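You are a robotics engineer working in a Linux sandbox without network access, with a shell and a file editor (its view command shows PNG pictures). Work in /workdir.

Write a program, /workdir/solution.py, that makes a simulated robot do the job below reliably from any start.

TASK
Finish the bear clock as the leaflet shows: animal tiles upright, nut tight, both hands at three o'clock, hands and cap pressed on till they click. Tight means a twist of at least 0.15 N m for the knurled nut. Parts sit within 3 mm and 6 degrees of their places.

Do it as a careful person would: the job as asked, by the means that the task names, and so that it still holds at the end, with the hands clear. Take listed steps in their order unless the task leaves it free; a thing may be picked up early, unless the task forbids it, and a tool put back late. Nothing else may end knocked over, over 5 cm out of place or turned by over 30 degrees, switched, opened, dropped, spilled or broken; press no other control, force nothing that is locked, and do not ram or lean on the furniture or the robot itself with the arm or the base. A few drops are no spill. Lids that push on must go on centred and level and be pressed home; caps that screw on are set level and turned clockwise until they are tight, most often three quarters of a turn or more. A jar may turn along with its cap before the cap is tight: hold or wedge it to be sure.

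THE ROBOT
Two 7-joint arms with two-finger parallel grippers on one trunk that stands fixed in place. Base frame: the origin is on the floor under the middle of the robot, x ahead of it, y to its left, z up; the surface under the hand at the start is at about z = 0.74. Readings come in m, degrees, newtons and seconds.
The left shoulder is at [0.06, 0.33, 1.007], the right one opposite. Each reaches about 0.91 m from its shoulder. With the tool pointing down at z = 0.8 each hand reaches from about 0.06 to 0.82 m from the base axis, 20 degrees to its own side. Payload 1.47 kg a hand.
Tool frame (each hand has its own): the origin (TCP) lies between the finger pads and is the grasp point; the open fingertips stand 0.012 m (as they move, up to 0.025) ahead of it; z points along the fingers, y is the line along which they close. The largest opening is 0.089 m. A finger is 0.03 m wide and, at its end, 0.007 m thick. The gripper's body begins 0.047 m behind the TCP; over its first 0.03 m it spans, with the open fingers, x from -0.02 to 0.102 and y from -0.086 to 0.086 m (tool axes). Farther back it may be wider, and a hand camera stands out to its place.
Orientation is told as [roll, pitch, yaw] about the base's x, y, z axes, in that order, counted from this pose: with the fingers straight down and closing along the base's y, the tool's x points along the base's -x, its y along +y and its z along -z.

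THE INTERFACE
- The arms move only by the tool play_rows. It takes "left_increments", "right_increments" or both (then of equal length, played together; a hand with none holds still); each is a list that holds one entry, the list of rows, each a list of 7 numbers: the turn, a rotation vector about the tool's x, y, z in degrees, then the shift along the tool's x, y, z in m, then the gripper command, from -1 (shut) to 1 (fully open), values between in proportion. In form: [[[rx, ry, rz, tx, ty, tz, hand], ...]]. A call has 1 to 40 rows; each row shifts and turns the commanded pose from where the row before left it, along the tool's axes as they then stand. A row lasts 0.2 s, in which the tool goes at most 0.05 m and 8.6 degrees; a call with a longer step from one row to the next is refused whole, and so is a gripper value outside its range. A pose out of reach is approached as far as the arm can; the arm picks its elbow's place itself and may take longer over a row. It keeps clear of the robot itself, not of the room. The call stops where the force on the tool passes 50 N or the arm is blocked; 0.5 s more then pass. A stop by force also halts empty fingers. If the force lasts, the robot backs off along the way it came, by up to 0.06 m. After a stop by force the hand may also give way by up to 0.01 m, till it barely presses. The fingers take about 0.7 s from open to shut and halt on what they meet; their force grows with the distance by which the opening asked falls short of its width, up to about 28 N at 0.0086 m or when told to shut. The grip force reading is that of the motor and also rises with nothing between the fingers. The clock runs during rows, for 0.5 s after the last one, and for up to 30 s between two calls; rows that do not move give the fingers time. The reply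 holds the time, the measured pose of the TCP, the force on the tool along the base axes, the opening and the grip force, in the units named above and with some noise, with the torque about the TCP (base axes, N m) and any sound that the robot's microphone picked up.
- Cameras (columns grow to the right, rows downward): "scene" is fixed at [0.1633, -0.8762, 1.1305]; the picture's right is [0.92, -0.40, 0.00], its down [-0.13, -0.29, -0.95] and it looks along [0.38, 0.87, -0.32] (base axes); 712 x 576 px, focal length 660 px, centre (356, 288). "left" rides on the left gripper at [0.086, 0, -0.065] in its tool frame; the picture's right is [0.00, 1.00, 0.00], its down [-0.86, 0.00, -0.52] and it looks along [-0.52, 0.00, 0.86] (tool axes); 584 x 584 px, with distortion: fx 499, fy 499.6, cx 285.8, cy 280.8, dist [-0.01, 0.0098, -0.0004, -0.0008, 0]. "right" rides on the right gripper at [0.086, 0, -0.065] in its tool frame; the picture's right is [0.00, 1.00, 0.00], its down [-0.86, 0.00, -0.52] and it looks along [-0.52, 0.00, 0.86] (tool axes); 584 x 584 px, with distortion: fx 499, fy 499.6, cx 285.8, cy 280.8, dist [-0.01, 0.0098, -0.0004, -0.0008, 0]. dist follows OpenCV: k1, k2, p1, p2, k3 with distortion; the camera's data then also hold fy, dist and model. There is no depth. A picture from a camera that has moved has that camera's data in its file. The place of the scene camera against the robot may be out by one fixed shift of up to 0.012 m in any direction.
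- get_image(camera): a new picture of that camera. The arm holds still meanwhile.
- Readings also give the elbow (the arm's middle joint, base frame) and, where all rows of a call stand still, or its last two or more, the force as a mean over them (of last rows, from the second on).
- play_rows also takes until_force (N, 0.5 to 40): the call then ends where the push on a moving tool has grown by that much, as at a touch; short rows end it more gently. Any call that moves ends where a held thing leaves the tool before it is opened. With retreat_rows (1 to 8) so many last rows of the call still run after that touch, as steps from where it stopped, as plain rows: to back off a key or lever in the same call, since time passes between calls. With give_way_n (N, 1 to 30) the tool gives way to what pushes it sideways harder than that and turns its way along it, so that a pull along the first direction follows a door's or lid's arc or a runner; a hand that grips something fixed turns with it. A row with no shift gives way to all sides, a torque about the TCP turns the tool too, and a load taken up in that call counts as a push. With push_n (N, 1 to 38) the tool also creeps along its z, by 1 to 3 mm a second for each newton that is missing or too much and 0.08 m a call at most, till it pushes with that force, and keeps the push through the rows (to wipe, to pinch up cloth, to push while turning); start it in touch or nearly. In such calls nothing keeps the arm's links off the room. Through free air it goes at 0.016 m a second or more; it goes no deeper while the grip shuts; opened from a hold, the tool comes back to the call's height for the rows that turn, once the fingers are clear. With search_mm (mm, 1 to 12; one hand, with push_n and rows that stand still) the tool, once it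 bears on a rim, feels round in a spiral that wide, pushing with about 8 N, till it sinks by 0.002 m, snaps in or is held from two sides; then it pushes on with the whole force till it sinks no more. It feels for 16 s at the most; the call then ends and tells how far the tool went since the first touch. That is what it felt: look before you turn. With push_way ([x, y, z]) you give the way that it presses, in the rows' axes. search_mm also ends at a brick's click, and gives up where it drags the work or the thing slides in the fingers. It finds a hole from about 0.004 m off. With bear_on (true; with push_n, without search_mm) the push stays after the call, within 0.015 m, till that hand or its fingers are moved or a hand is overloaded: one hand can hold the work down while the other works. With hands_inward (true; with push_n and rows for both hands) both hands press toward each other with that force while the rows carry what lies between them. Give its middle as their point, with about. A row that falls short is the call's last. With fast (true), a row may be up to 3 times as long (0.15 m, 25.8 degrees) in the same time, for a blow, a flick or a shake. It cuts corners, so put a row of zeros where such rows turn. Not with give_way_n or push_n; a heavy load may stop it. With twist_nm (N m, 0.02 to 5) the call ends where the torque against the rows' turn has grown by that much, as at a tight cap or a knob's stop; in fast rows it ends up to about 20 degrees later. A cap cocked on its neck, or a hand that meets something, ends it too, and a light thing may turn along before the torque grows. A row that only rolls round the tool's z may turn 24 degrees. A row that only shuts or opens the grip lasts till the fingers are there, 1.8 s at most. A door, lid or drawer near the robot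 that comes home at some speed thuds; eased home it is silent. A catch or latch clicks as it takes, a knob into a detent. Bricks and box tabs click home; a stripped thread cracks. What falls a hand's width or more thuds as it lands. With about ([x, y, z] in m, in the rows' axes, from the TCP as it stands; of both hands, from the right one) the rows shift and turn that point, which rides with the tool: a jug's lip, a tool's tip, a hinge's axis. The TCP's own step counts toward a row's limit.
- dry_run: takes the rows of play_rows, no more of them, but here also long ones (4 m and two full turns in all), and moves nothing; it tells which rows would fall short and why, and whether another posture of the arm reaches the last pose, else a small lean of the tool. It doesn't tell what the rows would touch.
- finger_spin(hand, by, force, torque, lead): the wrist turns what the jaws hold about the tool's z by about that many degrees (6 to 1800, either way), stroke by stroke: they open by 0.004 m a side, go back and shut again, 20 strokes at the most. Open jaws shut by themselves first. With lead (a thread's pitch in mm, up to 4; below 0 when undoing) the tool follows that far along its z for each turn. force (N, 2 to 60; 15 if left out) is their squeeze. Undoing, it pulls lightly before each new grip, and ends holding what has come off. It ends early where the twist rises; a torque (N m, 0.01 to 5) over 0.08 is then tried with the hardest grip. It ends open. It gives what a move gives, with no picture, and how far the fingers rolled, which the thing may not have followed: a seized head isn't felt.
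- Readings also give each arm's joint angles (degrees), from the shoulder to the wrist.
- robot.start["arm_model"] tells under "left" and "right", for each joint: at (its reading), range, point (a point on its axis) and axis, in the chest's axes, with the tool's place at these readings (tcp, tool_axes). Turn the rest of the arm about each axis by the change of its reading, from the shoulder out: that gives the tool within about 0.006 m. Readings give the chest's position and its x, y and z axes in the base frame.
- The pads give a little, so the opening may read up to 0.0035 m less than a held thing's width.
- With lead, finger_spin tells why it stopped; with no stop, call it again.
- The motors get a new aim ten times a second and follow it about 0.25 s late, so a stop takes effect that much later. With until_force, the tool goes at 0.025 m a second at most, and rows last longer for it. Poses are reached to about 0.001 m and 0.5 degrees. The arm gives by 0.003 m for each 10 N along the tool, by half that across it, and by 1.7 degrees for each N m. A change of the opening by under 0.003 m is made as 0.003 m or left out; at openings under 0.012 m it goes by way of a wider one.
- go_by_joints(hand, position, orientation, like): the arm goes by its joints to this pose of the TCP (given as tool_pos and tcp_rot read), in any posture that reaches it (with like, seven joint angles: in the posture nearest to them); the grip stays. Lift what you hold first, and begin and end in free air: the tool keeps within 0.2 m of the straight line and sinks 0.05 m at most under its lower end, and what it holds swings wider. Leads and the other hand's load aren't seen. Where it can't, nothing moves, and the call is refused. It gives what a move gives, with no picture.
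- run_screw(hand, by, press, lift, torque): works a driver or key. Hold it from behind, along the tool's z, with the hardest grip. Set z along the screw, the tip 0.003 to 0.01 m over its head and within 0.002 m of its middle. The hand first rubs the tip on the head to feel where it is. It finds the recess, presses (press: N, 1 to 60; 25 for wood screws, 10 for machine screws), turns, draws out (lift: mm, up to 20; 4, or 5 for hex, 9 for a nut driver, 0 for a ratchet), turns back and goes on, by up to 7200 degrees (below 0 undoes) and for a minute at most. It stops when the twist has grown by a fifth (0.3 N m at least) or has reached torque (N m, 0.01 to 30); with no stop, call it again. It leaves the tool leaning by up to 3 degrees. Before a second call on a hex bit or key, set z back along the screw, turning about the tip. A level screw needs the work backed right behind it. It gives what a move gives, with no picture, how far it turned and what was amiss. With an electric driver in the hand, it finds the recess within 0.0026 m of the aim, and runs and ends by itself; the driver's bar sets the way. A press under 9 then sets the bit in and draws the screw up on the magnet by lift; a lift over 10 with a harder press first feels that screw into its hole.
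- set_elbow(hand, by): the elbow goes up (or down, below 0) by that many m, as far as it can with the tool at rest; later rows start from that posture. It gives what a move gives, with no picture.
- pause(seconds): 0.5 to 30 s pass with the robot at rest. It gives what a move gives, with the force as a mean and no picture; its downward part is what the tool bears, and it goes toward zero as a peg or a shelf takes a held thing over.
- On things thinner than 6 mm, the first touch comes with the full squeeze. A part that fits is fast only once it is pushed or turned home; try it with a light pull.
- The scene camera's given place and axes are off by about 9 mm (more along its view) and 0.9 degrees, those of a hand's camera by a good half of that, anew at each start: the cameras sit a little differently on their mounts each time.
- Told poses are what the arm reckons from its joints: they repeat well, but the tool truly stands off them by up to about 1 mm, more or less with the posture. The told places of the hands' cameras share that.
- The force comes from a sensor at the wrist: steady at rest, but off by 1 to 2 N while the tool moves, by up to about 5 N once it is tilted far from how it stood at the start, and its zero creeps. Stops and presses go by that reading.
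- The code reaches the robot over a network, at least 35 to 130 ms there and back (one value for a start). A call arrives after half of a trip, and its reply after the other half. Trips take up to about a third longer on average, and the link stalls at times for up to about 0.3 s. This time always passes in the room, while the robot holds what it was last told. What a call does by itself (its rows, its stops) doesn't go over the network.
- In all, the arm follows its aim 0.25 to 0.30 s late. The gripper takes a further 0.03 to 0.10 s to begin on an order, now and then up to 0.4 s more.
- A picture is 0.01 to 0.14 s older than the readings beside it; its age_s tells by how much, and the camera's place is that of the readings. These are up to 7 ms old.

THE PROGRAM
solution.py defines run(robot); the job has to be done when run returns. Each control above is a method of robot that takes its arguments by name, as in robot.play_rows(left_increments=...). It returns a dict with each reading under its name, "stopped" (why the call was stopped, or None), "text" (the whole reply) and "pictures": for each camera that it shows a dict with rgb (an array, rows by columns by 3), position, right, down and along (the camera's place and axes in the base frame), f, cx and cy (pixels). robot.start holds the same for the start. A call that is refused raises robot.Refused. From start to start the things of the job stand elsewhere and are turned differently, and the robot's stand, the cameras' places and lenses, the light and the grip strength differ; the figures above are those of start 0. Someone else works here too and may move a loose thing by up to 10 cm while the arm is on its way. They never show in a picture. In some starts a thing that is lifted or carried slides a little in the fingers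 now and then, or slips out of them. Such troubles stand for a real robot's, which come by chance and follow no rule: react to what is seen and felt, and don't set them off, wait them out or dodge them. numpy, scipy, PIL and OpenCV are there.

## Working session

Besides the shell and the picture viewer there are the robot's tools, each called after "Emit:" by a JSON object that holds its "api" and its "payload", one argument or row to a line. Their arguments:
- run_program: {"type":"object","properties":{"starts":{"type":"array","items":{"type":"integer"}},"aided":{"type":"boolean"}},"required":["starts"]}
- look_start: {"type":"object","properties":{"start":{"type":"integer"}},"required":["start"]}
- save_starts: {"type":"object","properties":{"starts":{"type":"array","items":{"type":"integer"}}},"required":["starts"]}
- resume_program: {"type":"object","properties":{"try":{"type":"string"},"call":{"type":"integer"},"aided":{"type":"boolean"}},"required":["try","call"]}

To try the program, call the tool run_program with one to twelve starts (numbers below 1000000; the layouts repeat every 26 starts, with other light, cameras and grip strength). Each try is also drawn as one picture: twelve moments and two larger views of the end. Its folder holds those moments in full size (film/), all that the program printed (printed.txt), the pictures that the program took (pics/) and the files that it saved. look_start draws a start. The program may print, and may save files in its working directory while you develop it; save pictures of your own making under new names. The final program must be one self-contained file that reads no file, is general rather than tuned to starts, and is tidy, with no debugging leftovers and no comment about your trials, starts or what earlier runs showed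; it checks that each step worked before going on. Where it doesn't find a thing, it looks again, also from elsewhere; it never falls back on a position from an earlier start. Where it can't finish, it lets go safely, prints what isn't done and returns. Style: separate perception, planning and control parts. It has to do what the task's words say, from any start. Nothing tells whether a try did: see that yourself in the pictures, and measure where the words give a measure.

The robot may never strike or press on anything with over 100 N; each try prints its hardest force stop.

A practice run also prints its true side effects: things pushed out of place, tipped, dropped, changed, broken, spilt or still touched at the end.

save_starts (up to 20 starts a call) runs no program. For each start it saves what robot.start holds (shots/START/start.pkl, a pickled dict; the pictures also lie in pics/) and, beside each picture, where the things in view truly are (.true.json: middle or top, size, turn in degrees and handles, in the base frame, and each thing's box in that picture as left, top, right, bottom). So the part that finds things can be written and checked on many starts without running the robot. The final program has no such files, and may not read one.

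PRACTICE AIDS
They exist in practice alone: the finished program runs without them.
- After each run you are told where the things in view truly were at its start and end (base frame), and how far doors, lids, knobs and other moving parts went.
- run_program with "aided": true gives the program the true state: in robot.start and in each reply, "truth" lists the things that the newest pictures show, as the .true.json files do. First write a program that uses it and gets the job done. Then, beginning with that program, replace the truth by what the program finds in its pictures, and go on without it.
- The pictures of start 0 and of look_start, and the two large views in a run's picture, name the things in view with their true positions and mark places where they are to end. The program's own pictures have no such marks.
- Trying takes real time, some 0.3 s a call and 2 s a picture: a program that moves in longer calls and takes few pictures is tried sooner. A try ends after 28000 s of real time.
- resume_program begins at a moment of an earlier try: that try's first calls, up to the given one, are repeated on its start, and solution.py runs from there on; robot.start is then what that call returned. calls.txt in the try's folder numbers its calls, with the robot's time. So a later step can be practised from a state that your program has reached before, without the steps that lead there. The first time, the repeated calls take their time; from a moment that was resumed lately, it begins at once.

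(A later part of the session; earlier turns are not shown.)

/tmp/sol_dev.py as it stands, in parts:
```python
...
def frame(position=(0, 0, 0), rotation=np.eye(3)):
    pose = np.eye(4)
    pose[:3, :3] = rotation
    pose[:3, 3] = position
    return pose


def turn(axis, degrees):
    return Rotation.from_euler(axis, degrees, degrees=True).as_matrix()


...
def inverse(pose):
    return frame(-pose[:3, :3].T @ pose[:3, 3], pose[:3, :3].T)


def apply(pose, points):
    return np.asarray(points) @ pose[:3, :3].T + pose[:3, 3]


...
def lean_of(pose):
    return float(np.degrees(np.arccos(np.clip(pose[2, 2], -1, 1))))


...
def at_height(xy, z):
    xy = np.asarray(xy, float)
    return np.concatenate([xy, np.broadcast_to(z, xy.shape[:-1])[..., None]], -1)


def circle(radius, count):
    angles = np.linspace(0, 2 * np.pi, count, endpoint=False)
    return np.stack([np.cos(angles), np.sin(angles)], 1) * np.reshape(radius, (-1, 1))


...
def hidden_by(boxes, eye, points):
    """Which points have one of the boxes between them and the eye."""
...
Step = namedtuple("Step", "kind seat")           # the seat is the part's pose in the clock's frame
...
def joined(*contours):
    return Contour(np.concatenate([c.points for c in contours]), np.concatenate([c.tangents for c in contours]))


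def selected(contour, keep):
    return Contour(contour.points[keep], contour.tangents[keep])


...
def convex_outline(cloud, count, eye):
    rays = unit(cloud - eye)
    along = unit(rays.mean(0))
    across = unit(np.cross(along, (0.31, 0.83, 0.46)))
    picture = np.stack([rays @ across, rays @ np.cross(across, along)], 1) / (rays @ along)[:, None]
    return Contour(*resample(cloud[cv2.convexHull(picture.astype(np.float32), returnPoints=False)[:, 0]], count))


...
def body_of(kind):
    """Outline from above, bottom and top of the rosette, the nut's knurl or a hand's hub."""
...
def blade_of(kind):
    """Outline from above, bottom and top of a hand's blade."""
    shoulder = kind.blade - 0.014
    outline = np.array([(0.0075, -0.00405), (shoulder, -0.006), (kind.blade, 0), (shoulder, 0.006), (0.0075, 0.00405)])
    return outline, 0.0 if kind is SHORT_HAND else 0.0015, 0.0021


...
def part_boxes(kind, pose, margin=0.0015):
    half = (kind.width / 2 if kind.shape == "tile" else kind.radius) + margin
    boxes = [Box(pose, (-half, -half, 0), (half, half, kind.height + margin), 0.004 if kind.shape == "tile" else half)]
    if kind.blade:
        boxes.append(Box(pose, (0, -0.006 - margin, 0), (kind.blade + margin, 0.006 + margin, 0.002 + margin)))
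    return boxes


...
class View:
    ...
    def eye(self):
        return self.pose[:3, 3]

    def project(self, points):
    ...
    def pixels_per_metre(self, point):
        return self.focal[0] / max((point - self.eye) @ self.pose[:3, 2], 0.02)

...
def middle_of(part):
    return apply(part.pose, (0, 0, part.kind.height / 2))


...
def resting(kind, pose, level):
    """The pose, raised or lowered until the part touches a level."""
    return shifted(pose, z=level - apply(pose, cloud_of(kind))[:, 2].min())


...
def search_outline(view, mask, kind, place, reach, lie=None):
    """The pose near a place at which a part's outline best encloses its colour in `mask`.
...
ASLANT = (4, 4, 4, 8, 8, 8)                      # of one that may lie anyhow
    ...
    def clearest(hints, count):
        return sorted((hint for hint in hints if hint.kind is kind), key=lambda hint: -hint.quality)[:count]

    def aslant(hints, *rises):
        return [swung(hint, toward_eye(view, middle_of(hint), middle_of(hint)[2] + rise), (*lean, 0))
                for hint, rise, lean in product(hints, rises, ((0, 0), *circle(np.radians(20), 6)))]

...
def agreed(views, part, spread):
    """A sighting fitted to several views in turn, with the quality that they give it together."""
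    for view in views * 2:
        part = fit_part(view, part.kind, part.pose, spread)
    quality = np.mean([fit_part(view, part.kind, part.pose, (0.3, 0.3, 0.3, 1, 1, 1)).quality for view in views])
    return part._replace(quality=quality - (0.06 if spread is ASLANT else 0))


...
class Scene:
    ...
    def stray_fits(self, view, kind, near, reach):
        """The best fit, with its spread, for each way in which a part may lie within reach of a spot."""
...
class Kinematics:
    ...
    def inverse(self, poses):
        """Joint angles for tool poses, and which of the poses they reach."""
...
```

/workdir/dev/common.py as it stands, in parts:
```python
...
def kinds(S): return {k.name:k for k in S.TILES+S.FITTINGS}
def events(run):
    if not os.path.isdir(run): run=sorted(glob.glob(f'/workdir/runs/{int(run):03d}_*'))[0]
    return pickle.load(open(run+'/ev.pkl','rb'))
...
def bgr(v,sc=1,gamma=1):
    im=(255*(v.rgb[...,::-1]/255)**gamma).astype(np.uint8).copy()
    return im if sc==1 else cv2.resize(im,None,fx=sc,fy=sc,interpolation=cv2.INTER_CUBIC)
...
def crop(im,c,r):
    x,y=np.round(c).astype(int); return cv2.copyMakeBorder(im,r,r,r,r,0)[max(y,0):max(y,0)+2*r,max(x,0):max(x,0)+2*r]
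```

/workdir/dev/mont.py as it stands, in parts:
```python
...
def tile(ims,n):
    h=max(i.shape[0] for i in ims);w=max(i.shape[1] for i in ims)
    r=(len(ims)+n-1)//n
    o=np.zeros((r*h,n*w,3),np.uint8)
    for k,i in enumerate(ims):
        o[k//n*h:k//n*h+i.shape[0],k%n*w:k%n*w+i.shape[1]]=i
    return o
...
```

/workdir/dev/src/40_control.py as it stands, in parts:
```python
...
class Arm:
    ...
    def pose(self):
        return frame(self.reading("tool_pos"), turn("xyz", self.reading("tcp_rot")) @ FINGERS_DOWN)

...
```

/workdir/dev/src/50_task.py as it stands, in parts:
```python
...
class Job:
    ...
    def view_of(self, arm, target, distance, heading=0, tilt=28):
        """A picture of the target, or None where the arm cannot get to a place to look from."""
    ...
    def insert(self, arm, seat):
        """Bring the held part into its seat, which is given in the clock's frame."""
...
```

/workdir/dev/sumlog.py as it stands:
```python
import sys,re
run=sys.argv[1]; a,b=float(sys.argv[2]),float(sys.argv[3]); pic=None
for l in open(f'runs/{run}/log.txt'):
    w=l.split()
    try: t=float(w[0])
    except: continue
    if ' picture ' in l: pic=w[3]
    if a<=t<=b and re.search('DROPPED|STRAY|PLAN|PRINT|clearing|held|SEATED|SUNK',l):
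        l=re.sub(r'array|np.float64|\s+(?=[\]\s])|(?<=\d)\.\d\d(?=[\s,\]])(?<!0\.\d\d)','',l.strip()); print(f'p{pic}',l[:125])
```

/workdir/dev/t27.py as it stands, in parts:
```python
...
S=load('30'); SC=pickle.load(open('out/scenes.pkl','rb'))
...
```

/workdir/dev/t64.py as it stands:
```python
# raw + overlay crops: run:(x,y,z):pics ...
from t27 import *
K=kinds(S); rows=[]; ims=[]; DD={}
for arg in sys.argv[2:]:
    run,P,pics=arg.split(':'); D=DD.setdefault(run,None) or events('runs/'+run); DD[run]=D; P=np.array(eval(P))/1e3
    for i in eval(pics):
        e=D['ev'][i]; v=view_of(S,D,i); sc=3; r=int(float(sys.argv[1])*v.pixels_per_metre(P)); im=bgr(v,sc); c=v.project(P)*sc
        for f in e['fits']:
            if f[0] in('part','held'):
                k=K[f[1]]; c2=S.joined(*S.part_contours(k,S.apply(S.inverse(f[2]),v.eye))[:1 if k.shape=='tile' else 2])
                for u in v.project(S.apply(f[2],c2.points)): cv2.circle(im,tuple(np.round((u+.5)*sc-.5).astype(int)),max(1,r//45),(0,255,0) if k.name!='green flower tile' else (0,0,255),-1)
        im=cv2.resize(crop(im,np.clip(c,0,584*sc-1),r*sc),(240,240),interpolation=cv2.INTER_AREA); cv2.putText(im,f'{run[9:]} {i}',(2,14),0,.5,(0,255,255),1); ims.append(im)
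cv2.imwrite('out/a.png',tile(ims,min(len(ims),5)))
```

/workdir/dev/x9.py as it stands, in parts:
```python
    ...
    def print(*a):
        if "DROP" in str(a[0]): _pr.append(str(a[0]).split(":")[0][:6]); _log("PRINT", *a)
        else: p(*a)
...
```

Emit:
{"api": "run_program", "payload": {
  "starts": [1,4,8,11,13,16,19,23]
}}

```text
start 1: the program ran to its end; ended at 956 s after 471 calls; force stops 0; side effects: none; picture: runs/068_start1/film.png
truly, at the start (base frame, m): cow hour tile middle [0.484, 0.317, 0.747], turned 32.0 degrees; flower tile middle [0.628, -0.138, 0.747], turned -176.0 degrees; flower tile middle [0.569, 0.422, 0.747], turned 0.0 degrees; hen hour tile middle [0.389, -0.123, 0.747], turned -176.0 degrees; flower tile middle [0.557, 0.323, 0.747], turned 7.0 degrees; piglet hour tile middle [0.49, -0.1, 0.747], turned 71.0 degrees; flower tile middle [0.637, 0.409, 0.747], turned -84.0 degrees; flower tile middle [0.546, -0.154, 0.747], turned -57.0 degrees; panda hour tile middle [0.647, 0.353, 0.747], turned 52.0 degrees; flower tile middle [0.703, -0.077, 0.747], turned 158.0 degrees; flower tile middle [0.735, 0.308, 0.747], turned 139.0 degrees; flower tile middle [0.684, -0.173, 0.747], turned -143.0 degrees; rosette middle [0.407, 0.416, 0.744], turned 46.0 degrees; short clock hand middle [0.564, -0.249, 0.745], turned 50.0 degrees; long clock hand middle [0.635, -0.333, 0.745], turned -166.0 degrees; centre cap middle [0.693, 0.508, 0.746], turned -107.0 degrees
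truly, at the end (base frame, m): cow hour tile middle [0.574, 0.005, 0.772], turned -91.0 degrees; flower tile middle [0.521, 0.019, 0.772], turned 179.0 degrees; flower tile middle [0.485, 0.164, 0.772], turned -1.0 degrees; hen hour tile middle [0.68, 0.108, 0.772], turned -91.0 degrees; flower tile middle [0.524, 0.202, 0.772], turned -1.0 degrees; piglet hour tile middle [0.47, 0.112, 0.772], turned -91.0 degrees; flower tile middle [0.667, 0.16, 0.772], turned -91.0 degrees; flower tile middle [0.626, 0.017, 0.772], turned -1.0 degrees; panda hour tile middle [0.578, 0.215, 0.772], turned -91.0 degrees; flower tile middle [0.665, 0.055, 0.772], turned 179.0 degrees; flower tile middle [0.63, 0.2, 0.772], turned 89.0 degrees; flower tile middle [0.484, 0.059, 0.772], turned -91.0 degrees; rosette middle [0.575, 0.109, 0.774], turned -1.0 degrees; knurled nut middle [0.575, 0.11, 0.785], turned -60.0 degrees; short clock hand middle [0.575, 0.089, 0.797], turned -91.0 degrees; long clock hand middle [0.608, 0.11, 0.808], turned -90.0 degrees
956 The clock is finished.
956 drops 7
sim time 956.3 calls 471

start 4: the program ran to its end; ended at 1399 s after 648 calls; force stops 0; side effects: none; picture: runs/068_start4/film.png
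truly, at the start (base frame, m): cow hour tile middle [0.494, 0.197, 0.747], turned 29.0 degrees; flower tile middle [0.468, 0.006, 0.747], turned 80.0 degrees; flower tile middle [0.564, 0.308, 0.747], turned -80.0 degrees; hen hour tile middle [0.463, -0.097, 0.747], turned 112.0 degrees; flower tile middle [0.63, 0.29, 0.747], turned 69.0 degrees; piglet hour tile middle [0.646, -0.084, 0.747], turned -80.0 degrees; flower tile middle [0.639, 0.387, 0.747], turned 86.0 degrees; flower tile middle [0.575, -0.13, 0.747], turned -14.0 degrees; panda hour tile middle [0.756, 0.331, 0.747], turned -67.0 degrees; flower tile middle [0.841, -0.117, 0.747], turned -7.0 degrees; flower tile middle [0.838, 0.462, 0.747], turned 67.0 degrees; flower tile middle [0.717, -0.128, 0.747], turned -92.0 degrees; rosette middle [0.823, 0.304, 0.744], turned -73.0 degrees; knurled nut middle [0.77, 0.386, 0.746], turned -155.0 degrees; short clock hand middle [0.531, -0.175, 0.745], turned -9.0 degrees; long clock hand middle [0.745, -0.284, 0.745], turned -161.0 degrees
truly, at the end (base frame, m): cow hour tile middle [0.683, 0.003, 0.772], turned -90.0 degrees; flower tile middle [0.631, 0.017, 0.772], turned 90.0 degrees; flower tile middle [0.592, 0.16, 0.772], turned -90.0 degrees; hen hour tile middle [0.788, 0.108, 0.772], turned -90.0 degrees; flower tile middle [0.631, 0.198, 0.772], turned 90.0 degrees; piglet hour tile middle [0.577, 0.108, 0.772], turned -90.0 degrees; flower tile middle [0.774, 0.16, 0.772], turned 90.0 degrees; flower tile middle [0.735, 0.017, 0.772], turned -1.0 degrees; panda hour tile middle [0.683, 0.213, 0.772], turned -90.0 degrees; flower tile middle [0.774, 0.056, 0.772], turned 0.0 degrees; flower tile middle [0.735, 0.199, 0.772], turned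 0.0 degrees; flower tile middle [0.591, 0.056, 0.772], turned -90.0 degrees; rosette middle [0.683, 0.108, 0.774], turned -135.0 degrees; knurled nut middle [0.683, 0.108, 0.785], turned 152.0 degrees; short clock hand middle [0.662, 0.027, 0.782], turned -42.0 degrees; long clock hand middle [0.745, -0.284, 0.745], turned -161.0 degrees
72 rosette: the fingers closed to 0 mm
1399 Not done: short hand, long hand, cap
1399 drops 3
sim time 1399.1 calls 648

start 8: the program ran to its end; ended at 1247 s after 608 calls; force stops 0; side effects: none; picture: runs/068_start8/film.png
truly, at the start (base frame, m): cow hour tile middle [0.617, 0.229, 0.747], turned 36.0 degrees; flower tile middle [0.512, -0.056, 0.747], turned -139.0 degrees; flower tile middle [0.469, 0.285, 0.747], turned -106.0 degrees; hen hour tile middle [0.658, -0.253, 0.747], turned -16.0 degrees; flower tile middle [0.713, 0.236, 0.747], turned 2.0 degrees; piglet hour tile middle [0.576, -0.14, 0.747], turned -96.0 degrees; flower tile middle [0.667, 0.33, 0.747], turned -116.0 degrees; flower tile middle [0.69, -0.191, 0.747], turned -96.0 degrees; panda hour tile middle [0.73, 0.293, 0.747], turned -147.0 degrees; flower tile middle [0.764, -0.175, 0.747], turned 180.0 degrees; flower tile middle [0.84, 0.363, 0.747], turned -161.0 degrees; flower tile middle [0.913, -0.227, 0.747], turned 78.0 degrees; rosette middle [0.698, 0.464, 0.744], turned -33.0 degrees; knurled nut middle [0.783, 0.278, 0.746], turned -153.0 degrees; short clock hand middle [0.705, -0.385, 0.745], turned -3.0 degrees; long clock hand middle [0.739, -0.273, 0.745], turned -149.0 degrees
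truly, at the end (base frame, m): cow hour tile middle [0.684, -0.046, 0.772], turned -90.0 degrees; flower tile middle [0.631, -0.032, 0.772], turned -180.0 degrees; flower tile middle [0.593, 0.112, 0.772], turned -90.0 degrees; hen hour tile middle [0.788, 0.059, 0.772], turned -90.0 degrees; flower tile middle [0.631, 0.15, 0.772], turned 0.0 degrees; piglet hour tile middle [0.578, 0.059, 0.772], turned -90.0 degrees; flower tile middle [0.592, 0.006, 0.772], turned 179.0 degrees; flower tile middle [0.736, -0.032, 0.772], turned -90.0 degrees; panda hour tile middle [0.683, 0.163, 0.772], turned -90.0 degrees; flower tile middle [0.774, 0.006, 0.772], turned 90.0 degrees; flower tile middle [0.735, 0.15, 0.772], turned 180.0 degrees; flower tile middle [0.845, 0.028, 0.757], turned -142.0 degrees; rosette middle [0.683, 0.058, 0.774], turned -46.0 degrees; knurled nut middle [0.683, 0.059, 0.785], turned -173.0 degrees; short clock hand middle [0.683, 0.038, 0.797], turned -90.0 degrees; long clock hand middle [0.716, 0.058, 0.808], turned -91.0 degrees
68 rosette: it no longer lies as it did
79 rosette: it no longer lies as it did
1247 Not done: green flower tile
1247 drops 8
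sim time 1246.6 calls 608

start 11: the program ran to its end; ended at 2332 s after 1150 calls; force stops 0; side effects: none; picture: runs/068_start11/film.png
truly, at the start (base frame, m): cow hour tile middle [0.471, 0.229, 0.747], turned -100.0 degrees; flower tile middle [0.521, -0.175, 0.747], turned 103.0 degrees; flower tile middle [0.437, 0.307, 0.747], turned 100.0 degrees; hen hour tile middle [0.527, -0.259, 0.747], turned -179.0 degrees; flower tile middle [0.634, 0.238, 0.747], turned -95.0 degrees; piglet hour tile middle [0.557, -0.12, 0.747], turned -56.0 degrees; flower tile middle [0.616, 0.377, 0.747], turned 71.0 degrees; flower tile middle [0.633, -0.18, 0.747], turned 13.0 degrees; panda hour tile middle [0.687, 0.26, 0.747], turned -8.0 degrees; flower tile middle [0.64, -0.128, 0.747], turned -110.0 degrees; flower tile middle [0.609, 0.302, 0.747], turned -63.0 degrees; flower tile middle [0.723, -0.202, 0.747], turned -98.0 degrees; rosette middle [0.544, 0.383, 0.744], turned 5.0 degrees; knurled nut middle [0.553, 0.506, 0.746], turned -102.0 degrees; short clock hand middle [0.527, -0.367, 0.745], turned 151.0 degrees; long clock hand middle [0.706, -0.307, 0.745], turned -103.0 degrees
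truly, at the end (base frame, m): cow hour tile middle [0.582, -0.047, 0.772], turned -90.0 degrees; flower tile middle [0.53, -0.033, 0.772], turned 90.0 degrees; flower tile middle [0.492, 0.111, 0.772], turned 90.0 degrees; hen hour tile middle [0.689, 0.058, 0.772], turned -90.0 degrees; flower tile middle [0.531, 0.149, 0.772], turned -90.0 degrees; piglet hour tile middle [0.478, 0.059, 0.772], turned -90.0 degrees; flower tile middle [0.674, 0.11, 0.772], turned -90.0 degrees; flower tile middle [0.635, -0.032, 0.772], turned 0.0 degrees; panda hour tile middle [0.583, 0.163, 0.772], turned -90.0 degrees; flower tile middle [0.673, 0.006, 0.772], turned -90.0 degrees; flower tile middle [0.636, 0.149, 0.772], turned -90.0 degrees; flower tile middle [0.492, 0.006, 0.772], turned -90.0 degrees; rosette middle [0.583, 0.058, 0.774], turned -45.0 degrees; knurled nut middle [0.583, 0.058, 0.785], turned 94.0 degrees; short clock hand middle [0.612, -0.051, 0.772], turned -66.0 degrees; long clock hand middle [0.706, -0.307, 0.745], turned -103.0 degrees
960 short hand: the fingers closed to 0 mm
1052 short hand: the fingers closed to 0 mm
1096 short hand: the fingers closed to 0 mm
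1141 short hand: the fingers closed to 0 mm
1188 short hand: the fingers closed to 0 mm
1235 short hand: the fingers closed to 0 mm
1280 short hand: the fingers closed to 0 mm
1326 short hand: the fingers closed to 0 mm
1375 short hand: the fingers closed to 0 mm
1423 short hand: the fingers closed to 0 mm
1468 short hand: the fingers closed to 0 mm
1515 short hand: the fingers closed to 0 mm
1562 short hand: the fingers closed to 0 mm
1607 short hand: the fingers closed to 0 mm
1655 short hand: the fingers closed to 0 mm
1698 short hand: the fingers closed to 0 mm
1739 short hand: the fingers closed to 0 mm
1784 short hand: the fingers closed to 0 mm
1829 short hand: the fingers closed to 0 mm
1877 short hand: the fingers closed to 0 mm
1923 short hand: the fingers closed to 0 mm
1972 short hand: the fingers closed to 0 mm
2017 short hand: the fingers closed to 0 mm
2062 short hand: the fingers closed to 0 mm
2106 short hand: the fingers closed to 0 mm
2152 short hand: the fingers closed to 0 mm
2198 short hand: the fingers closed to 0 mm
2245 short hand: the fingers closed to 0 mm
2293 short hand: the fingers closed to 0 mm
2332 Not done: short hand, long hand, cap
2332 drops 8
sim time 2332.1 calls 1150

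start 13: the program ran to its end; ended at 1081 s after 538 calls; force stops 0; side effects: none; picture: runs/068_start13/film.png
truly, at the start (base frame, m): cow hour tile middle [0.598, 0.085, 0.747], turned 148.0 degrees; flower tile middle [0.554, -0.258, 0.747], turned 89.0 degrees; flower tile middle [0.508, 0.138, 0.747], turned -44.0 degrees; hen hour tile middle [0.616, -0.321, 0.747], turned -57.0 degrees; flower tile middle [0.725, 0.077, 0.747], turned -83.0 degrees; piglet hour tile middle [0.761, -0.276, 0.747], turned -97.0 degrees; flower tile middle [0.598, 0.186, 0.747], turned -142.0 degrees; flower tile middle [0.553, -0.394, 0.747], turned -108.0 degrees; panda hour tile middle [0.672, 0.143, 0.747], turned -96.0 degrees; flower tile middle [0.814, -0.267, 0.747], turned 117.0 degrees; flower tile middle [0.703, 0.234, 0.747], turned -158.0 degrees; flower tile middle [0.789, -0.373, 0.747], turned -104.0 degrees; rosette middle [0.509, 0.259, 0.744], turned -154.0 degrees; knurled nut middle [0.692, 0.366, 0.746], turned 87.0 degrees; short clock hand middle [0.705, -0.375, 0.745], turned -155.0 degrees; long clock hand middle [0.634, -0.447, 0.745], turned 136.0 degrees
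truly, at the end (base frame, m): cow hour tile middle [0.683, -0.198, 0.772], turned -89.0 degrees; flower tile middle [0.631, -0.183, 0.772], turned 90.0 degrees; flower tile middle [0.593, -0.039, 0.772], turned -91.0 degrees; hen hour tile middle [0.788, -0.092, 0.772], turned -90.0 degrees; flower tile middle [0.631, -0.001, 0.772], turned -90.0 degrees; piglet hour tile middle [0.578, -0.093, 0.772], turned -90.0 degrees; flower tile middle [0.775, -0.04, 0.772], turned 180.0 degrees; flower tile middle [0.737, -0.183, 0.772], turned -90.0 degrees; panda hour tile middle [0.683, 0.013, 0.772], turned -90.0 degrees; flower tile middle [0.774, -0.144, 0.772], turned 90.0 degrees; flower tile middle [0.735, -0.001, 0.772], turned 180.0 degrees; flower tile middle [0.592, -0.144, 0.772], turned -90.0 degrees; rosette middle [0.683, -0.091, 0.774], turned -135.0 degrees; knurled nut middle [0.683, -0.092, 0.785], turned 11.0 degrees; short clock hand middle [0.683, -0.113, 0.797], turned -90.0 degrees; long clock hand middle [0.716, -0.092, 0.808], turned -89.0 degrees
139 knurled nut: it no longer lies as it did
1081 The clock is finished.
1081 drops 5
sim time 1081.4 calls 538

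start 16: the program ran to its end; ended at 780 s after 415 calls; force stops 0; side effects: none; picture: runs/068_start16/film.png
truly, at the start (base frame, m): cow hour tile middle [0.41, 0.136, 0.747], turned -144.0 degrees; flower tile middle [0.346, -0.055, 0.747], turned -129.0 degrees; flower tile middle [0.517, 0.39, 0.747], turned -166.0 degrees; hen hour tile middle [0.486, -0.132, 0.747], turned -32.0 degrees; flower tile middle [0.484, 0.249, 0.747], turned 28.0 degrees; piglet hour tile middle [0.636, -0.209, 0.747], turned 180.0 degrees; flower tile middle [0.584, 0.276, 0.747], turned -80.0 degrees; flower tile middle [0.582, -0.148, 0.747], turned 30.0 degrees; panda hour tile middle [0.641, 0.295, 0.747], turned -126.0 degrees; flower tile middle [0.687, -0.152, 0.747], turned 89.0 degrees; flower tile middle [0.73, 0.225, 0.747], turned 92.0 degrees; flower tile middle [0.789, -0.199, 0.747], turned -71.0 degrees; rosette middle [0.407, 0.29, 0.744], turned 85.0 degrees; knurled nut middle [0.631, 0.466, 0.746], turned -120.0 degrees; short clock hand middle [0.547, -0.424, 0.745], turned 4.0 degrees; long clock hand middle [0.719, -0.275, 0.745], turned 76.0 degrees
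truly, at the end (base frame, m): cow hour tile middle [0.583, -0.046, 0.772], turned -90.0 degrees; flower tile middle [0.531, -0.032, 0.772], turned -90.0 degrees; flower tile middle [0.492, 0.111, 0.772], turned -180.0 degrees; hen hour tile middle [0.688, 0.059, 0.772], turned -90.0 degrees; flower tile middle [0.531, 0.15, 0.772], turned 0.0 degrees; piglet hour tile middle [0.478, 0.059, 0.772], turned -90.0 degrees; flower tile middle [0.493, 0.006, 0.772], turned -90.0 degrees; flower tile middle [0.635, -0.032, 0.772], turned 0.0 degrees; panda hour tile middle [0.583, 0.164, 0.772], turned -90.0 degrees; flower tile middle [0.674, 0.006, 0.772], turned 90.0 degrees; flower tile middle [0.636, 0.15, 0.772], turned 90.0 degrees; flower tile middle [0.674, 0.112, 0.772], turned -90.0 degrees; rosette middle [0.582, 0.059, 0.774], turned 45.0 degrees; knurled nut middle [0.583, 0.059, 0.785], turned -176.0 degrees; short clock hand middle [0.583, 0.038, 0.797], turned -90.0 degrees; long clock hand middle [0.616, 0.056, 0.808], turned -94.0 degrees
135 knurled nut: the fingers closed to 0 mm
780 The clock is finished.
780 drops 4
sim time 780.0 calls 415

start 19: the program ran to its end; ended at 1443 s after 691 calls; force stops 0; side effects: none; picture: runs/068_start19/film.png
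truly, at the start (base frame, m): cow hour tile middle [0.651, 0.107, 0.747], turned -174.0 degrees; flower tile middle [0.545, -0.283, 0.747], turned -45.0 degrees; flower tile middle [0.603, 0.096, 0.747], turned -99.0 degrees; hen hour tile middle [0.535, -0.36, 0.747], turned 50.0 degrees; flower tile middle [0.787, 0.176, 0.747], turned -92.0 degrees; piglet hour tile middle [0.693, -0.276, 0.747], turned 101.0 degrees; flower tile middle [0.571, 0.156, 0.747], turned -72.0 degrees; flower tile middle [0.638, -0.349, 0.747], turned 86.0 degrees; panda hour tile middle [0.718, 0.176, 0.747], turned -139.0 degrees; flower tile middle [0.771, -0.266, 0.747], turned -49.0 degrees; flower tile middle [0.91, 0.206, 0.747], turned -148.0 degrees; flower tile middle [0.845, -0.332, 0.747], turned -68.0 degrees; rosette middle [0.506, 0.201, 0.744], turned -64.0 degrees; knurled nut middle [0.712, 0.325, 0.746], turned -134.0 degrees; short clock hand middle [0.481, -0.429, 0.745], turned -10.0 degrees; long clock hand middle [0.666, -0.477, 0.745], turned -40.0 degrees
truly, at the end (base frame, m): cow hour tile middle [0.684, -0.197, 0.772], turned -90.0 degrees; flower tile middle [0.631, -0.183, 0.772], turned 0.0 degrees; flower tile middle [0.593, -0.04, 0.772], turned -90.0 degrees; hen hour tile middle [0.789, -0.092, 0.772], turned -90.0 degrees; flower tile middle [0.631, -0.001, 0.772], turned -90.0 degrees; piglet hour tile middle [0.578, -0.093, 0.772], turned -90.0 degrees; flower tile middle [0.592, -0.145, 0.772], turned -90.0 degrees; flower tile middle [0.736, -0.183, 0.772], turned 90.0 degrees; panda hour tile middle [0.683, 0.013, 0.772], turned -90.0 degrees; flower tile middle [0.774, -0.144, 0.772], turned 0.0 degrees; flower tile middle [0.735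, 0.0, 0.772], turned 180.0 degrees; flower tile middle [0.774, -0.039, 0.772], turned -90.0 degrees; rosette middle [0.683, -0.091, 0.774], turned -90.0 degrees; knurled nut middle [0.683, -0.092, 0.785], turned 129.0 degrees; short clock hand middle [0.683, -0.113, 0.797], turned -90.0 degrees; long clock hand middle [0.716, -0.092, 0.808], turned -91.0 degrees
501 yellow flower tile: it no longer lies as it did
1173 cap: the fingers closed to 0 mm
1443 Not done: cap
1443 drops 8
sim time 1442.8 calls 691

start 23: the program ran to its end; ended at 2443 s after 961 calls; force stops 0; side effects: none; picture: runs/068_start23/film.png
truly, at the start (base frame, m): cow hour tile middle [0.57, 0.123, 0.747], turned -85.0 degrees; flower tile middle [0.566, -0.213, 0.747], turned -170.0 degrees; flower tile middle [0.529, 0.203, 0.747], turned 134.0 degrees; hen hour tile middle [0.462, -0.334, 0.747], turned -176.0 degrees; flower tile middle [0.804, 0.153, 0.747], turned -88.0 degrees; piglet hour tile middle [0.654, -0.254, 0.747], turned -82.0 degrees; flower tile middle [0.634, 0.158, 0.747], turned -108.0 degrees; flower tile middle [0.586, -0.339, 0.747], turned 6.0 degrees; panda hour tile middle [0.738, 0.147, 0.747], turned -60.0 degrees; flower tile middle [0.74, -0.261, 0.747], turned 109.0 degrees; flower tile middle [0.766, 0.251, 0.747], turned -131.0 degrees; flower tile middle [0.802, -0.315, 0.747], turned 26.0 degrees; rosette middle [0.672, 0.287, 0.744], turned -58.0 degrees; knurled nut middle [0.832, 0.383, 0.746], turned 109.0 degrees; short clock hand middle [0.579, -0.451, 0.745], turned 34.0 degrees; long clock hand middle [0.667, -0.449, 0.745], turned -6.0 degrees
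truly, at the end (base frame, m): cow hour tile middle [0.683, -0.147, 0.772], turned -90.0 degrees; flower tile middle [0.631, -0.133, 0.772], turned 180.0 degrees; flower tile middle [0.774, -0.095, 0.772], turned 90.0 degrees; hen hour tile middle [0.788, -0.042, 0.772], turned -90.0 degrees; flower tile middle [0.63, 0.049, 0.772], turned -90.0 degrees; piglet hour tile middle [0.578, -0.042, 0.772], turned -90.0 degrees; flower tile middle [0.592, -0.094, 0.772], turned -90.0 degrees; flower tile middle [0.736, -0.133, 0.772], turned 0.0 degrees; panda hour tile middle [0.683, 0.063, 0.772], turned -90.0 degrees; flower tile middle [0.755, -0.176, 0.747], turned 145.0 degrees; flower tile middle [0.735, 0.048, 0.772], turned 180.0 degrees; flower tile middle [0.774, 0.01, 0.772], turned 90.0 degrees; rosette middle [0.683, -0.042, 0.774], turned -90.0 degrees; knurled nut middle [0.683, -0.042, 0.785], turned 5.0 degrees; short clock hand middle [0.683, -0.063, 0.797], turned -90.0 degrees; long clock hand middle [0.72, -0.101, 0.777], turned 43.0 degrees
2443 Not done: pink flower tile, long hand, cap
2443 drops 5
sim time 2443.2 calls 961
```

```bash
cd /workdir && cp dev/final_6.py solution.py
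```

```text
(no output)
```

```bash
cd /workdir && for s in 4 8 11 19 23; do echo == $s; python dev/sumlog.py 068_start$s 0 3000 | grep -v -E "held|SUNK|SEATED|True \(|DROP$" | tail -n 100 | awk -v s=$s 'BEGIN{n=0} {a[n++]=$0} END{last=0; for(i=0;i<n;i++) if(a[i]~/DROPPED/) last=i; if(s==8||s==23){for(i=0;i<n;i++) if(a[i]~/DROPPED (green|pink)/) g=i; for(i=g;i<g+5&&i<n;i++) print a[i]} if(s!=8) for(i=last;i<last+7&&i<n;i++) print a[i]}'; done; grep DROPPED runs/068_start11/log.txt | tail -2; python dev/sumlog.py 068_start11 900 1100 | cut -c1-130
```

```text
== 4
p74 600.1 DROPPED short hand rel [-27 -44 49]
p101 732.5 PLAN short hand False None 0.0s
p154 978.7 PLAN short hand False None 0.0s
p210 1247.8 PLAN short hand False None 0.0s
p240 1399.1 PRINT Not done: short hand, long hand, cap
p240 1399.1 PRINT drops 3
== 8
p84 695.3 DROPPED green flower tile rel [126 -35 21.8]
p89 717.2 STRAY green flower tile [846 28. 759] rel [162 -31 -10.57] 142 0.86
p89 717.2 clearing False None
p89 717.2 PLAN green flower tile False None 10.1s
p93 747.5 STRAY green flower tile [846 27 759] rel [161 -31 -10.66] 142 0.88
== 11
p146 1188.5 PRINT short hand: the fingers closed to 0 mm
p152 1215.3 STRAY short hand [603 -32.8 775] rel [ 21. -90.58 5] 168 0.91
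p152 1215.3 clearing True 0.0
p152 1215.3 PLAN short hand False ('left', ([603.7 , -33]), 'tilt', -46, 'cost', (5.13)) 4.8s
p153 1234.6 PRINT short hand: the fingers closed to 0 mm
p160 1261.8 STRAY short hand [602. -33 775] rel [ 20.69 -90.47 5] 168 0.83
p160 1261.8 clearing True -0.0
== 19
p164 1353.2 DROPPED cap rel [ 40.42 -102.2 22]
p169 1371.7 STRAY cap [ 749 -212 746] rel [ 66 -120.59 -23] 89 0.66
p169 1371.7 clearing False None
p169 1371.7 PLAN cap False None 3.2s
p173 1390.6 STRAY cap [ 749 -212 747] rel [ 66 -119 -22] 90 0.68
p174 1397.8 clearing False None
p174 1397.8 PLAN cap False None 3.4s
== 23
p52 488.1 DROPPED pink flower tile rel [ 77 -106 14.3]
p58 529.0 DROPPED yellow flower tile rel [ -50.83 -233 -14]
p69 597.1 PLAN pink flower tile False None 1.4s
p95 725.8 STRAY short hand [ 560.86 -462 745.2] rel [-121.5 -420.76 -24] 0 0.98
p97 760.8 #360 r play_r 5 {'push_n': 6, 'search_mm': 2} [682.5 -41.2 822.] F [-0.7, 0.2, 0.7] Mz -0.01 w 0.0148 J [ 34 54 -15 61 
p101 793.7 DROPPED long hand rel [-1 0.39 61]
p147 1097.0 PLAN long hand False None 0.0s
p189 1387.4 PLAN pink flower tile False None 1.3s
p228 1621.1 PLAN long hand False None 0.0s
p273 1909.8 PLAN pink flower tile False None 1.3s
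p315 2178.7 PLAN long hand False None 0.0s
p357 2443.2 PRINT Not done: pink flower tile, long hand, cap
 826.9 DROPPED green flower tile rel [87.26 71.15 21.51]
1006.4 DROPPED short hand rel [  0.5  -39.23  58.31]
p107 900.0 STRAY green flower tile [671 220.47 754] rel [ 89 163 -15] 92 0.9
p107 900.0 PLAN green flower tile False ('left', ([670.99, 227]), 'tilt', 88, 'cost', (0.42)) 0.1s
p109 930.8 PLAN green flower tile True ('left', ([670.59, 229]), 'tilt', 0, 'cost', (0.38)) 0.1s
p111 943.5 held green flower tile [-0.48 -0.03 -0.24 -1 -0.02 -0.32] q0.69 0.3s
p111 946.7 SUNK True green flower tile [-0.03 -0.47 0.23 0.01 -0.04 -0.16]
p112 949.0 SEATED True green flower tile [ 0.52 -0.54 0.76 0.41 0.07 0.16] 0.84
p112 949.0 PLAN short hand True ('right', ([ 545, -377]), 'tilt', 0, 'cost', (2.33)) 0.1s
p113 959.6 PRINT short hand: the fingers closed to 0 mm
p118 978.4 STRAY short hand [ 592 -301 745] rel [ 9 -359 -24] 0 0.97
p118 978.4 PLAN short hand True ('right', ([ 592, -301]), 'tilt', 0, 'cost', (2.1)) 0.1s
p119 1006.4 DROPPED short hand rel [ 0.5 -39 58]
p119 1008.7 PRINT short hand: DROP
p124 1028.9 STRAY short hand [597 -25 775] rel [ 15 -83 5] 169 0.94
p124 1028.9 clearing True -0.0
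p124 1028.9 PLAN short hand False ('right', ([598, -26.1]), 'tilt', 20, 'cost', (1.3)) 4.6s
p125 1052.2 PRINT short hand: the fingers closed to 0 mm
p130 1070.8 STRAY short hand [599 -28 775] rel [ 17 -86 5] 168 0.93
p130 1070.8 clearing True 0.0
p130 1070.8 PLAN short hand False ('right', ([600.46, -29]), 'tilt', -20, 'cost', (1.31)) 4.5s
p131 1095.5 PRINT short hand: the fingers closed to 0 mm
```

```bash
cd /workdir && python dev/t64.py 0.06 "068_start4:662,27,782:[75,76,77,78,79]" "068_start11:605,-40,775:[122,123,124,125,126]" "068_start23:720,-101,777:[102,103,104,105,106]" "068_start19:749,-212,746:[168,169]" "068_start23:755,-176,747:[55,56,57]"; grep -n -A12 "picture 125 " runs/068_start11/log.txt | cut -c1-170 | head -12
```

```text
712:1048.3 #507 picture 125 right pose-aim [ 0.77 -0.09 -0.4   0.02  0.02  0.01]
713-1049.5 #508 r play_r 2  [594.9 -13.7 822. ] F [0.3, 0.2, -0.1] Mz 0.03 w 0.0268 J [ 33  43   1  79 -10  65 -74]  
714-1051.0 #509 r play_r 4 {'until_force': 5} [595.1 -13.6 803.4] F [0.6, 0.1, -0.1] Mz 0.01 w 0.0268 J [ 32  44   1  79 -11  63 -73]  
715-1052.2 #510 r play_r 1  [595.1 -13.8 804.4] F [0.5, -0.1, 0.0] Mz 0.01 w 0.0 J [ 32  44   1  79 -11  63 -73]  
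716-1052.2 PRINT short hand: the fingers closed to 0 mm
717-1053.3 #511 r play_r 1  [595.1 -13.8 804.4] F [0.4, 0.2, 0.3] Mz 0.01 w 0.0108 J [ 32  44   1  79 -11  63 -73]  
718-1054.5 #512 r play_r 3  [594.5 -13.6 848.9] F [1.0, 0.1, -0.3] Mz 0.0 w 0.0108 J [ 32  41   2  77 -10  68 -74]  
719-1056.0 #513 r play_r 1  [594.5 -13.6 848.6] F [0.8, 0.1, -0.1] Mz 0.0 w 0.0884 J [ 32  41   2  77 -10  68 -74]  
720-1058.3 #514 r go_by_   [596.   67.7 973.6] F [0.8, 0.3, 0.3] Mz 0.0 w 0.0884 J [37 28 -1 84  0 54  0]  
721-1058.3 #515 picture 126 right pose-aim [-0.4   0.2  -0.58 -0.15  0.2   0.17]
722-1058.3    clock [ 0.08  0.01  0.25 -0.02  0.   -0.  ]
723-1059.9 #516 r go_by_   [598.6 -26.5 915.8] F [0.6, 0.3, -0.1] Mz -0.02 w 0.0888 J [ 30  21   0 103   0  41   0]  
```

View /workdir/out/a.png

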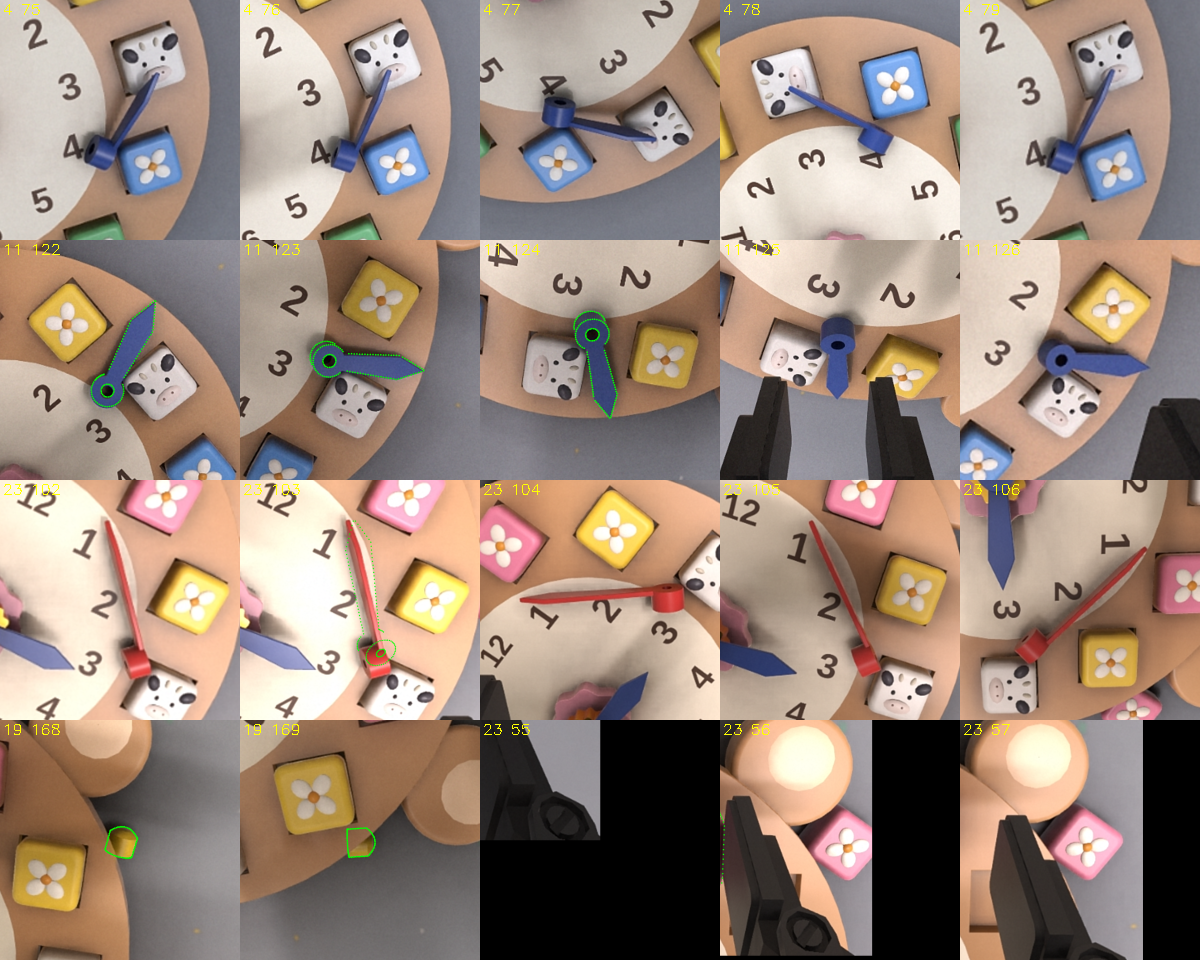

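```bash
cd /workdir && cat dev/t65.py && cat > /tmp/e.py <<'EOF'
import sys; sys.path.insert(0,'dev'); from ed import sub
sub('M','''def part_contours(kind, eye):
''','''def sideways_hand_outline(kind, eye):
    clouds = [np.concatenate([at_height(shape, z) for z in ends]) for shape, *ends in (body_of(kind), blade_of(kind))]
    outlines = [convex_outline(cloud, count, eye) for cloud, count in zip(clouds, (56, 60))]
    return joined(*(selected(outline, ~hidden_by([other], eye, 2 * outline.points - eye))
                    for outline, other in zip(outlines, part_boxes(kind, frame(), 0)[::-1])))


def part_contours(kind, eye):
''')
sub('M','''    if kind.blade and eye[2] < 0:
''','''    if kind.blade and abs(eye[2]) < 0.45 * np.linalg.norm(eye):
        outline = sideways_hand_outline(kind, eye)
        return outline, selected(outline, slice(0))
    if kind.blade and eye[2] < 0:
''')
sub('P','''    if kind.blade:                                                       # upturned, it rests on its hub and its tip
''','''    for roll in (-75, 75) if kind.blade else ():
        lie = resting(kind, frame((-0.4 * kind.blade, 0, 0), turn("x", roll)) @ frame((0, 0, -0.002)), 0)
        sideways = [search_outline(view, mask, kind, place, 0.006 + 0.25 * kind.blade, lie) for place in likely[:3]]
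        yield ASLANT, aslant(clearest(sideways, 1), -0.005, 0, 0.006)
    if kind.blade:                                                       # upturned, it rests on its hub and its tip
''')
sub('P','''    period, lie = (max(kind.symmetry, 1), frame((-0.4 * kind.blade, 0, 0))) if lie is None else (180, lie)
''','''    period = max(kind.symmetry, 1) if lie is None or kind.blade else 180
    lie = frame((-0.4 * kind.blade, 0, 0)) if lie is None else lie
''')
EOF
python /tmp/e.py
```

```text
# all hypotheses for recorded hand inspections
from t27 import *
import re
K=kinds(S); ims=[]; seen=[]
for run in sorted(glob.glob(sys.argv[1])):
    L=open(run+'/log.txt').read().splitlines(); D=None
    for n,l in enumerate(L):
        if ' STRAY ' not in l or ' hand ' not in l: continue
        j=max(k for k in range(n) if 'suspect' in L[k]); m=re.search(r'suspect (.*) \(array\(\[(.*)\]\)',L[j])
        if not m: continue
        idx=[int(x.split()[3]) for x in L[j:n] if ' picture ' in x]; first=[int(x.split()[3]) for x in L[:j] if ' picture ' in x][-1]
        p=np.array(list(map(float,m[2].split(','))))/1e3
        if any(r==run and np.linalg.norm(q[:2]-p[:2])<.012 for r,q in seen): continue
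        seen.append((run,p)); D=D or events(run); e=D['ev'][first]; kind=K[m[1]]
        sc=S.Scene(e['clock'],D['ev'][16]['clock'][:2,3],e['leaflet'],[],[S.Step(K[n],s) for n,s in e['done']])
        views=[view_of(S,D,i) for i in idx]; t=time.time()
        fits=[S.agreed(views,*f) for v in views for f in sc.stray_fits(v,kind,p[:2],0.015+kind.blade)]
        up=max([f for f in fits if S.lean_of(f.pose)<90],key=lambda f:f.quality); dn=max([f for f in fits if S.lean_of(f.pose)>90],key=lambda f:f.quality,default=up)
        print(run[5:],idx[0],kind.name,np.round((p-sc.clock[:3,3])*1e3),'up',round(up.quality,2),round(S.lean_of(up.pose)),round(S.middle_of(up)[2]*1e3,1),'down',round(dn.quality,2),round(S.lean_of(dn.pose)),round(S.middle_of(dn)[2]*1e3,1),f'{time.time()-t:.0f}s',flush=True)
        b=max(up,dn,key=lambda f:f.quality); v=views[-1]; P=S.apply(b.pose,(0.02,0,0.005)); im=bgr(v,3)
        for u in v.project(S.apply(b.pose,S.joined(*S.part_contours(kind,S.apply(S.inverse(b.pose),v.eye))).points)): cv2.circle(im,tuple(np.round((u+.5)*3-.5).astype(int)),2,(0,255,0),-1)
        im=cv2.resize(crop(im,v.project(P)*3,int(0.045*3*v.pixels_per_metre(P))),(260,260),interpolation=cv2.INTER_AREA); cv2.putText(im,f'{run[14:]} {idx[0]} {S.lean_of(b.pose):.0f}',(2,14),0,.5,(255,0,0),1); ims.append(im)
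cv2.imwrite('out/a.png',tile(ims,6))
```

```bash
cd /workdir && grep -E "suspect" runs/068_start4/log.txt | head -30 | cut -c1-110 | tail -8; grep -E "suspect long" runs/068_start23/log.txt | head -5 | cut -c1-110; cat > dev/t68.py <<'EOF'
# on-side hands: suspect in single views, and agreement over three
from t27 import *
K=kinds(S); ims=[]
for run,name,P,singles,trio in (('068_start4','short hand',(650,45,779),(76,77,78,79),(76,77,78)),('068_start23','long hand',(690,-120,778),(102,103,104,105,106),(104,105,106))):
    D=events('runs/'+run); e=D['ev'][singles[0]]; kind=K[name]; P=np.array(P)/1e3
    sc=S.Scene(e['clock'],D['ev'][16]['clock'][:2,3],e['leaflet'],[],[S.Step(K[n],s) for n,s in e['done']])
    for i in singles:
        t=time.time(); fits=sc.stray_fits(view_of(S,D,i),kind,P[:2],0.15)
        print(run,i,[(round(f.quality,2),round(S.lean_of(f.pose))) for f,_ in fits],f'{time.time()-t:.0f}s')
    views=[view_of(S,D,i) for i in trio]; t=time.time()
    fits=[S.agreed(views,*f) for v in views for f in sc.stray_fits(v,kind,P[:2],0.015+kind.blade)]
    print([(round(f.quality,2),round(S.lean_of(f.pose))) for f in fits],f'{time.time()-t:.0f}s')
    b=max(fits,key=lambda f:f.quality); print(S.middle_of(b)*1e3,b.pose[:3,:3]); pickle.dump(b.pose,open(f'out/side_{run}.pkl','wb'))
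    for v in views:
        C=S.apply(b.pose,(0.02,0,0.005)); im=bgr(v,3)
        for u in v.project(S.apply(b.pose,S.joined(*S.part_contours(kind,S.apply(S.inverse(b.pose),v.eye))).points)): cv2.circle(im,tuple(np.round((u+.5)*3-.5).astype(int)),2,(0,255,0),-1)
        ims.append(cv2.resize(crop(im,v.project(C)*3,int(0.05*3*v.pixels_per_metre(C))),(300,300),interpolation=cv2.INTER_AREA))
cv2.imwrite('out/a.png',tile(ims,3))
EOF
OMP_NUM_THREADS=1 python dev/t68.py
```

```text
 732.5    suspect short hand None 0.0s
 735.3    suspect short hand None 2.2s
 740.9    suspect short hand None 2.7s
 748.9    suspect short hand (array([646.27,  35.59, 797.84]), 10, 0.45) 3.4s
 771.1    suspect short hand None 2.5s
 775.9    suspect short hand (array([646.88,  33.62, 788.64]), 15, 0.63) 1.2s
 796.8    suspect short hand None 0.0s
 800.0    suspect short hand None 0.0s
 802.9    suspect long hand (array([ 701.18, -122.89,  773.05]), 18, 0.52) 4.3s
 828.6    suspect long hand (array([ 698.59, -121.72,  786.63]), 21, 0.55) 5.6s
 859.8    suspect long hand (array([ 700.08, -119.98,  768.07]), 163, 0.46) 5.7s
 889.4    suspect long hand (array([ 694.62, -124.97,  770.27]), 26, 0.57) 3.6s
 918.8    suspect long hand None 1.2s
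068_start4 76 [(0.26, 0), (0.35, 18), (0.4, 76), (0.62, 79), (0.32, 174), (0.38, 156)] 3s
068_start4 77 [(0.32, 0), (0.45, 16), (0.39, 65), (0.45, 58), (0.35, 174), (0.49, 156)] 4s
068_start4 78 [(0.4, 0), (0.46, 10), (0.96, 91), (0.4, 174), (0.43, 167)] 4s
068_start4 79 [(0.31, 0), (0.38, 14), (0.51, 74), (0.68, 94), (0.27, 174), (0.34, 174)] 4s
[(np.float64(0.22), 0), (np.float64(0.15), 33), (np.float64(0.21), 72), (np.float64(0.47), 81), (np.float64(0.21), 174), (np.float64(0.21), 145), (np.float64(0.3), 0), (np.float64(0.24), 26), (np.float64(0.16), 59), (np.float64(0.21), 54), (np.float64(0.25), 173), (np.float64(0.22), 152), (np.float64(0.33), 0), (np.float64(0.25), 17), (np.float64(0.42), 86), (np.float64(0.37), 174), (np.float64(0.29), 178)] 14s
[647.8   40.22 781.98] [[ 0.57  0.52 -0.63]
 [-0.59 -0.27 -0.76]
 [-0.57  0.81  0.15]]
068_start23 102 [(0.47, 0), (0.56, 20), (0.76, 91), (0.42, 91), (0.5, 174), (0.54, 171)] 5s
068_start23 103 [(0.44, 0), (0.5, 22), (0.38, 55), (0.49, 174), (0.51, 167)] 6s
068_start23 104 [(0.39, 0), (0.46, 17), (0.88, 83), (0.47, 89), (0.38, 175), (0.43, 160)] 7s
068_start23 105 [(0.37, 0), (0.46, 29), (0.82, 94), (0.59, 83), (0.36, 175), (0.44, 167)] 6s
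068_start23 106 [(0.37, 33), (0.76, 94), (0.56, 83), (0.38, 163)] 7s
[(np.float64(0.31), 0), (np.float64(0.29), 11), (np.float64(0.48), 86), (np.float64(0.38), 91), (np.float64(0.35), 176), (np.float64(0.37), 127), (np.float64(0.29), 0), (np.float64(0.17), 41), (np.float64(0.64), 81), (np.float64(0.23), 76), (np.float64(0.29), 177), (np.float64(0.27), 165), (np.float64(0.19), 40), (np.float64(0.57), 93), (np.float64(0.29), 75), (np.float64(0.16), 169)] 21s
[ 695.78 -122.86  781.81] [[ 0.74 -0.15 -0.66]
 [ 0.67  0.07  0.73]
 [-0.06 -0.99  0.15]]
```

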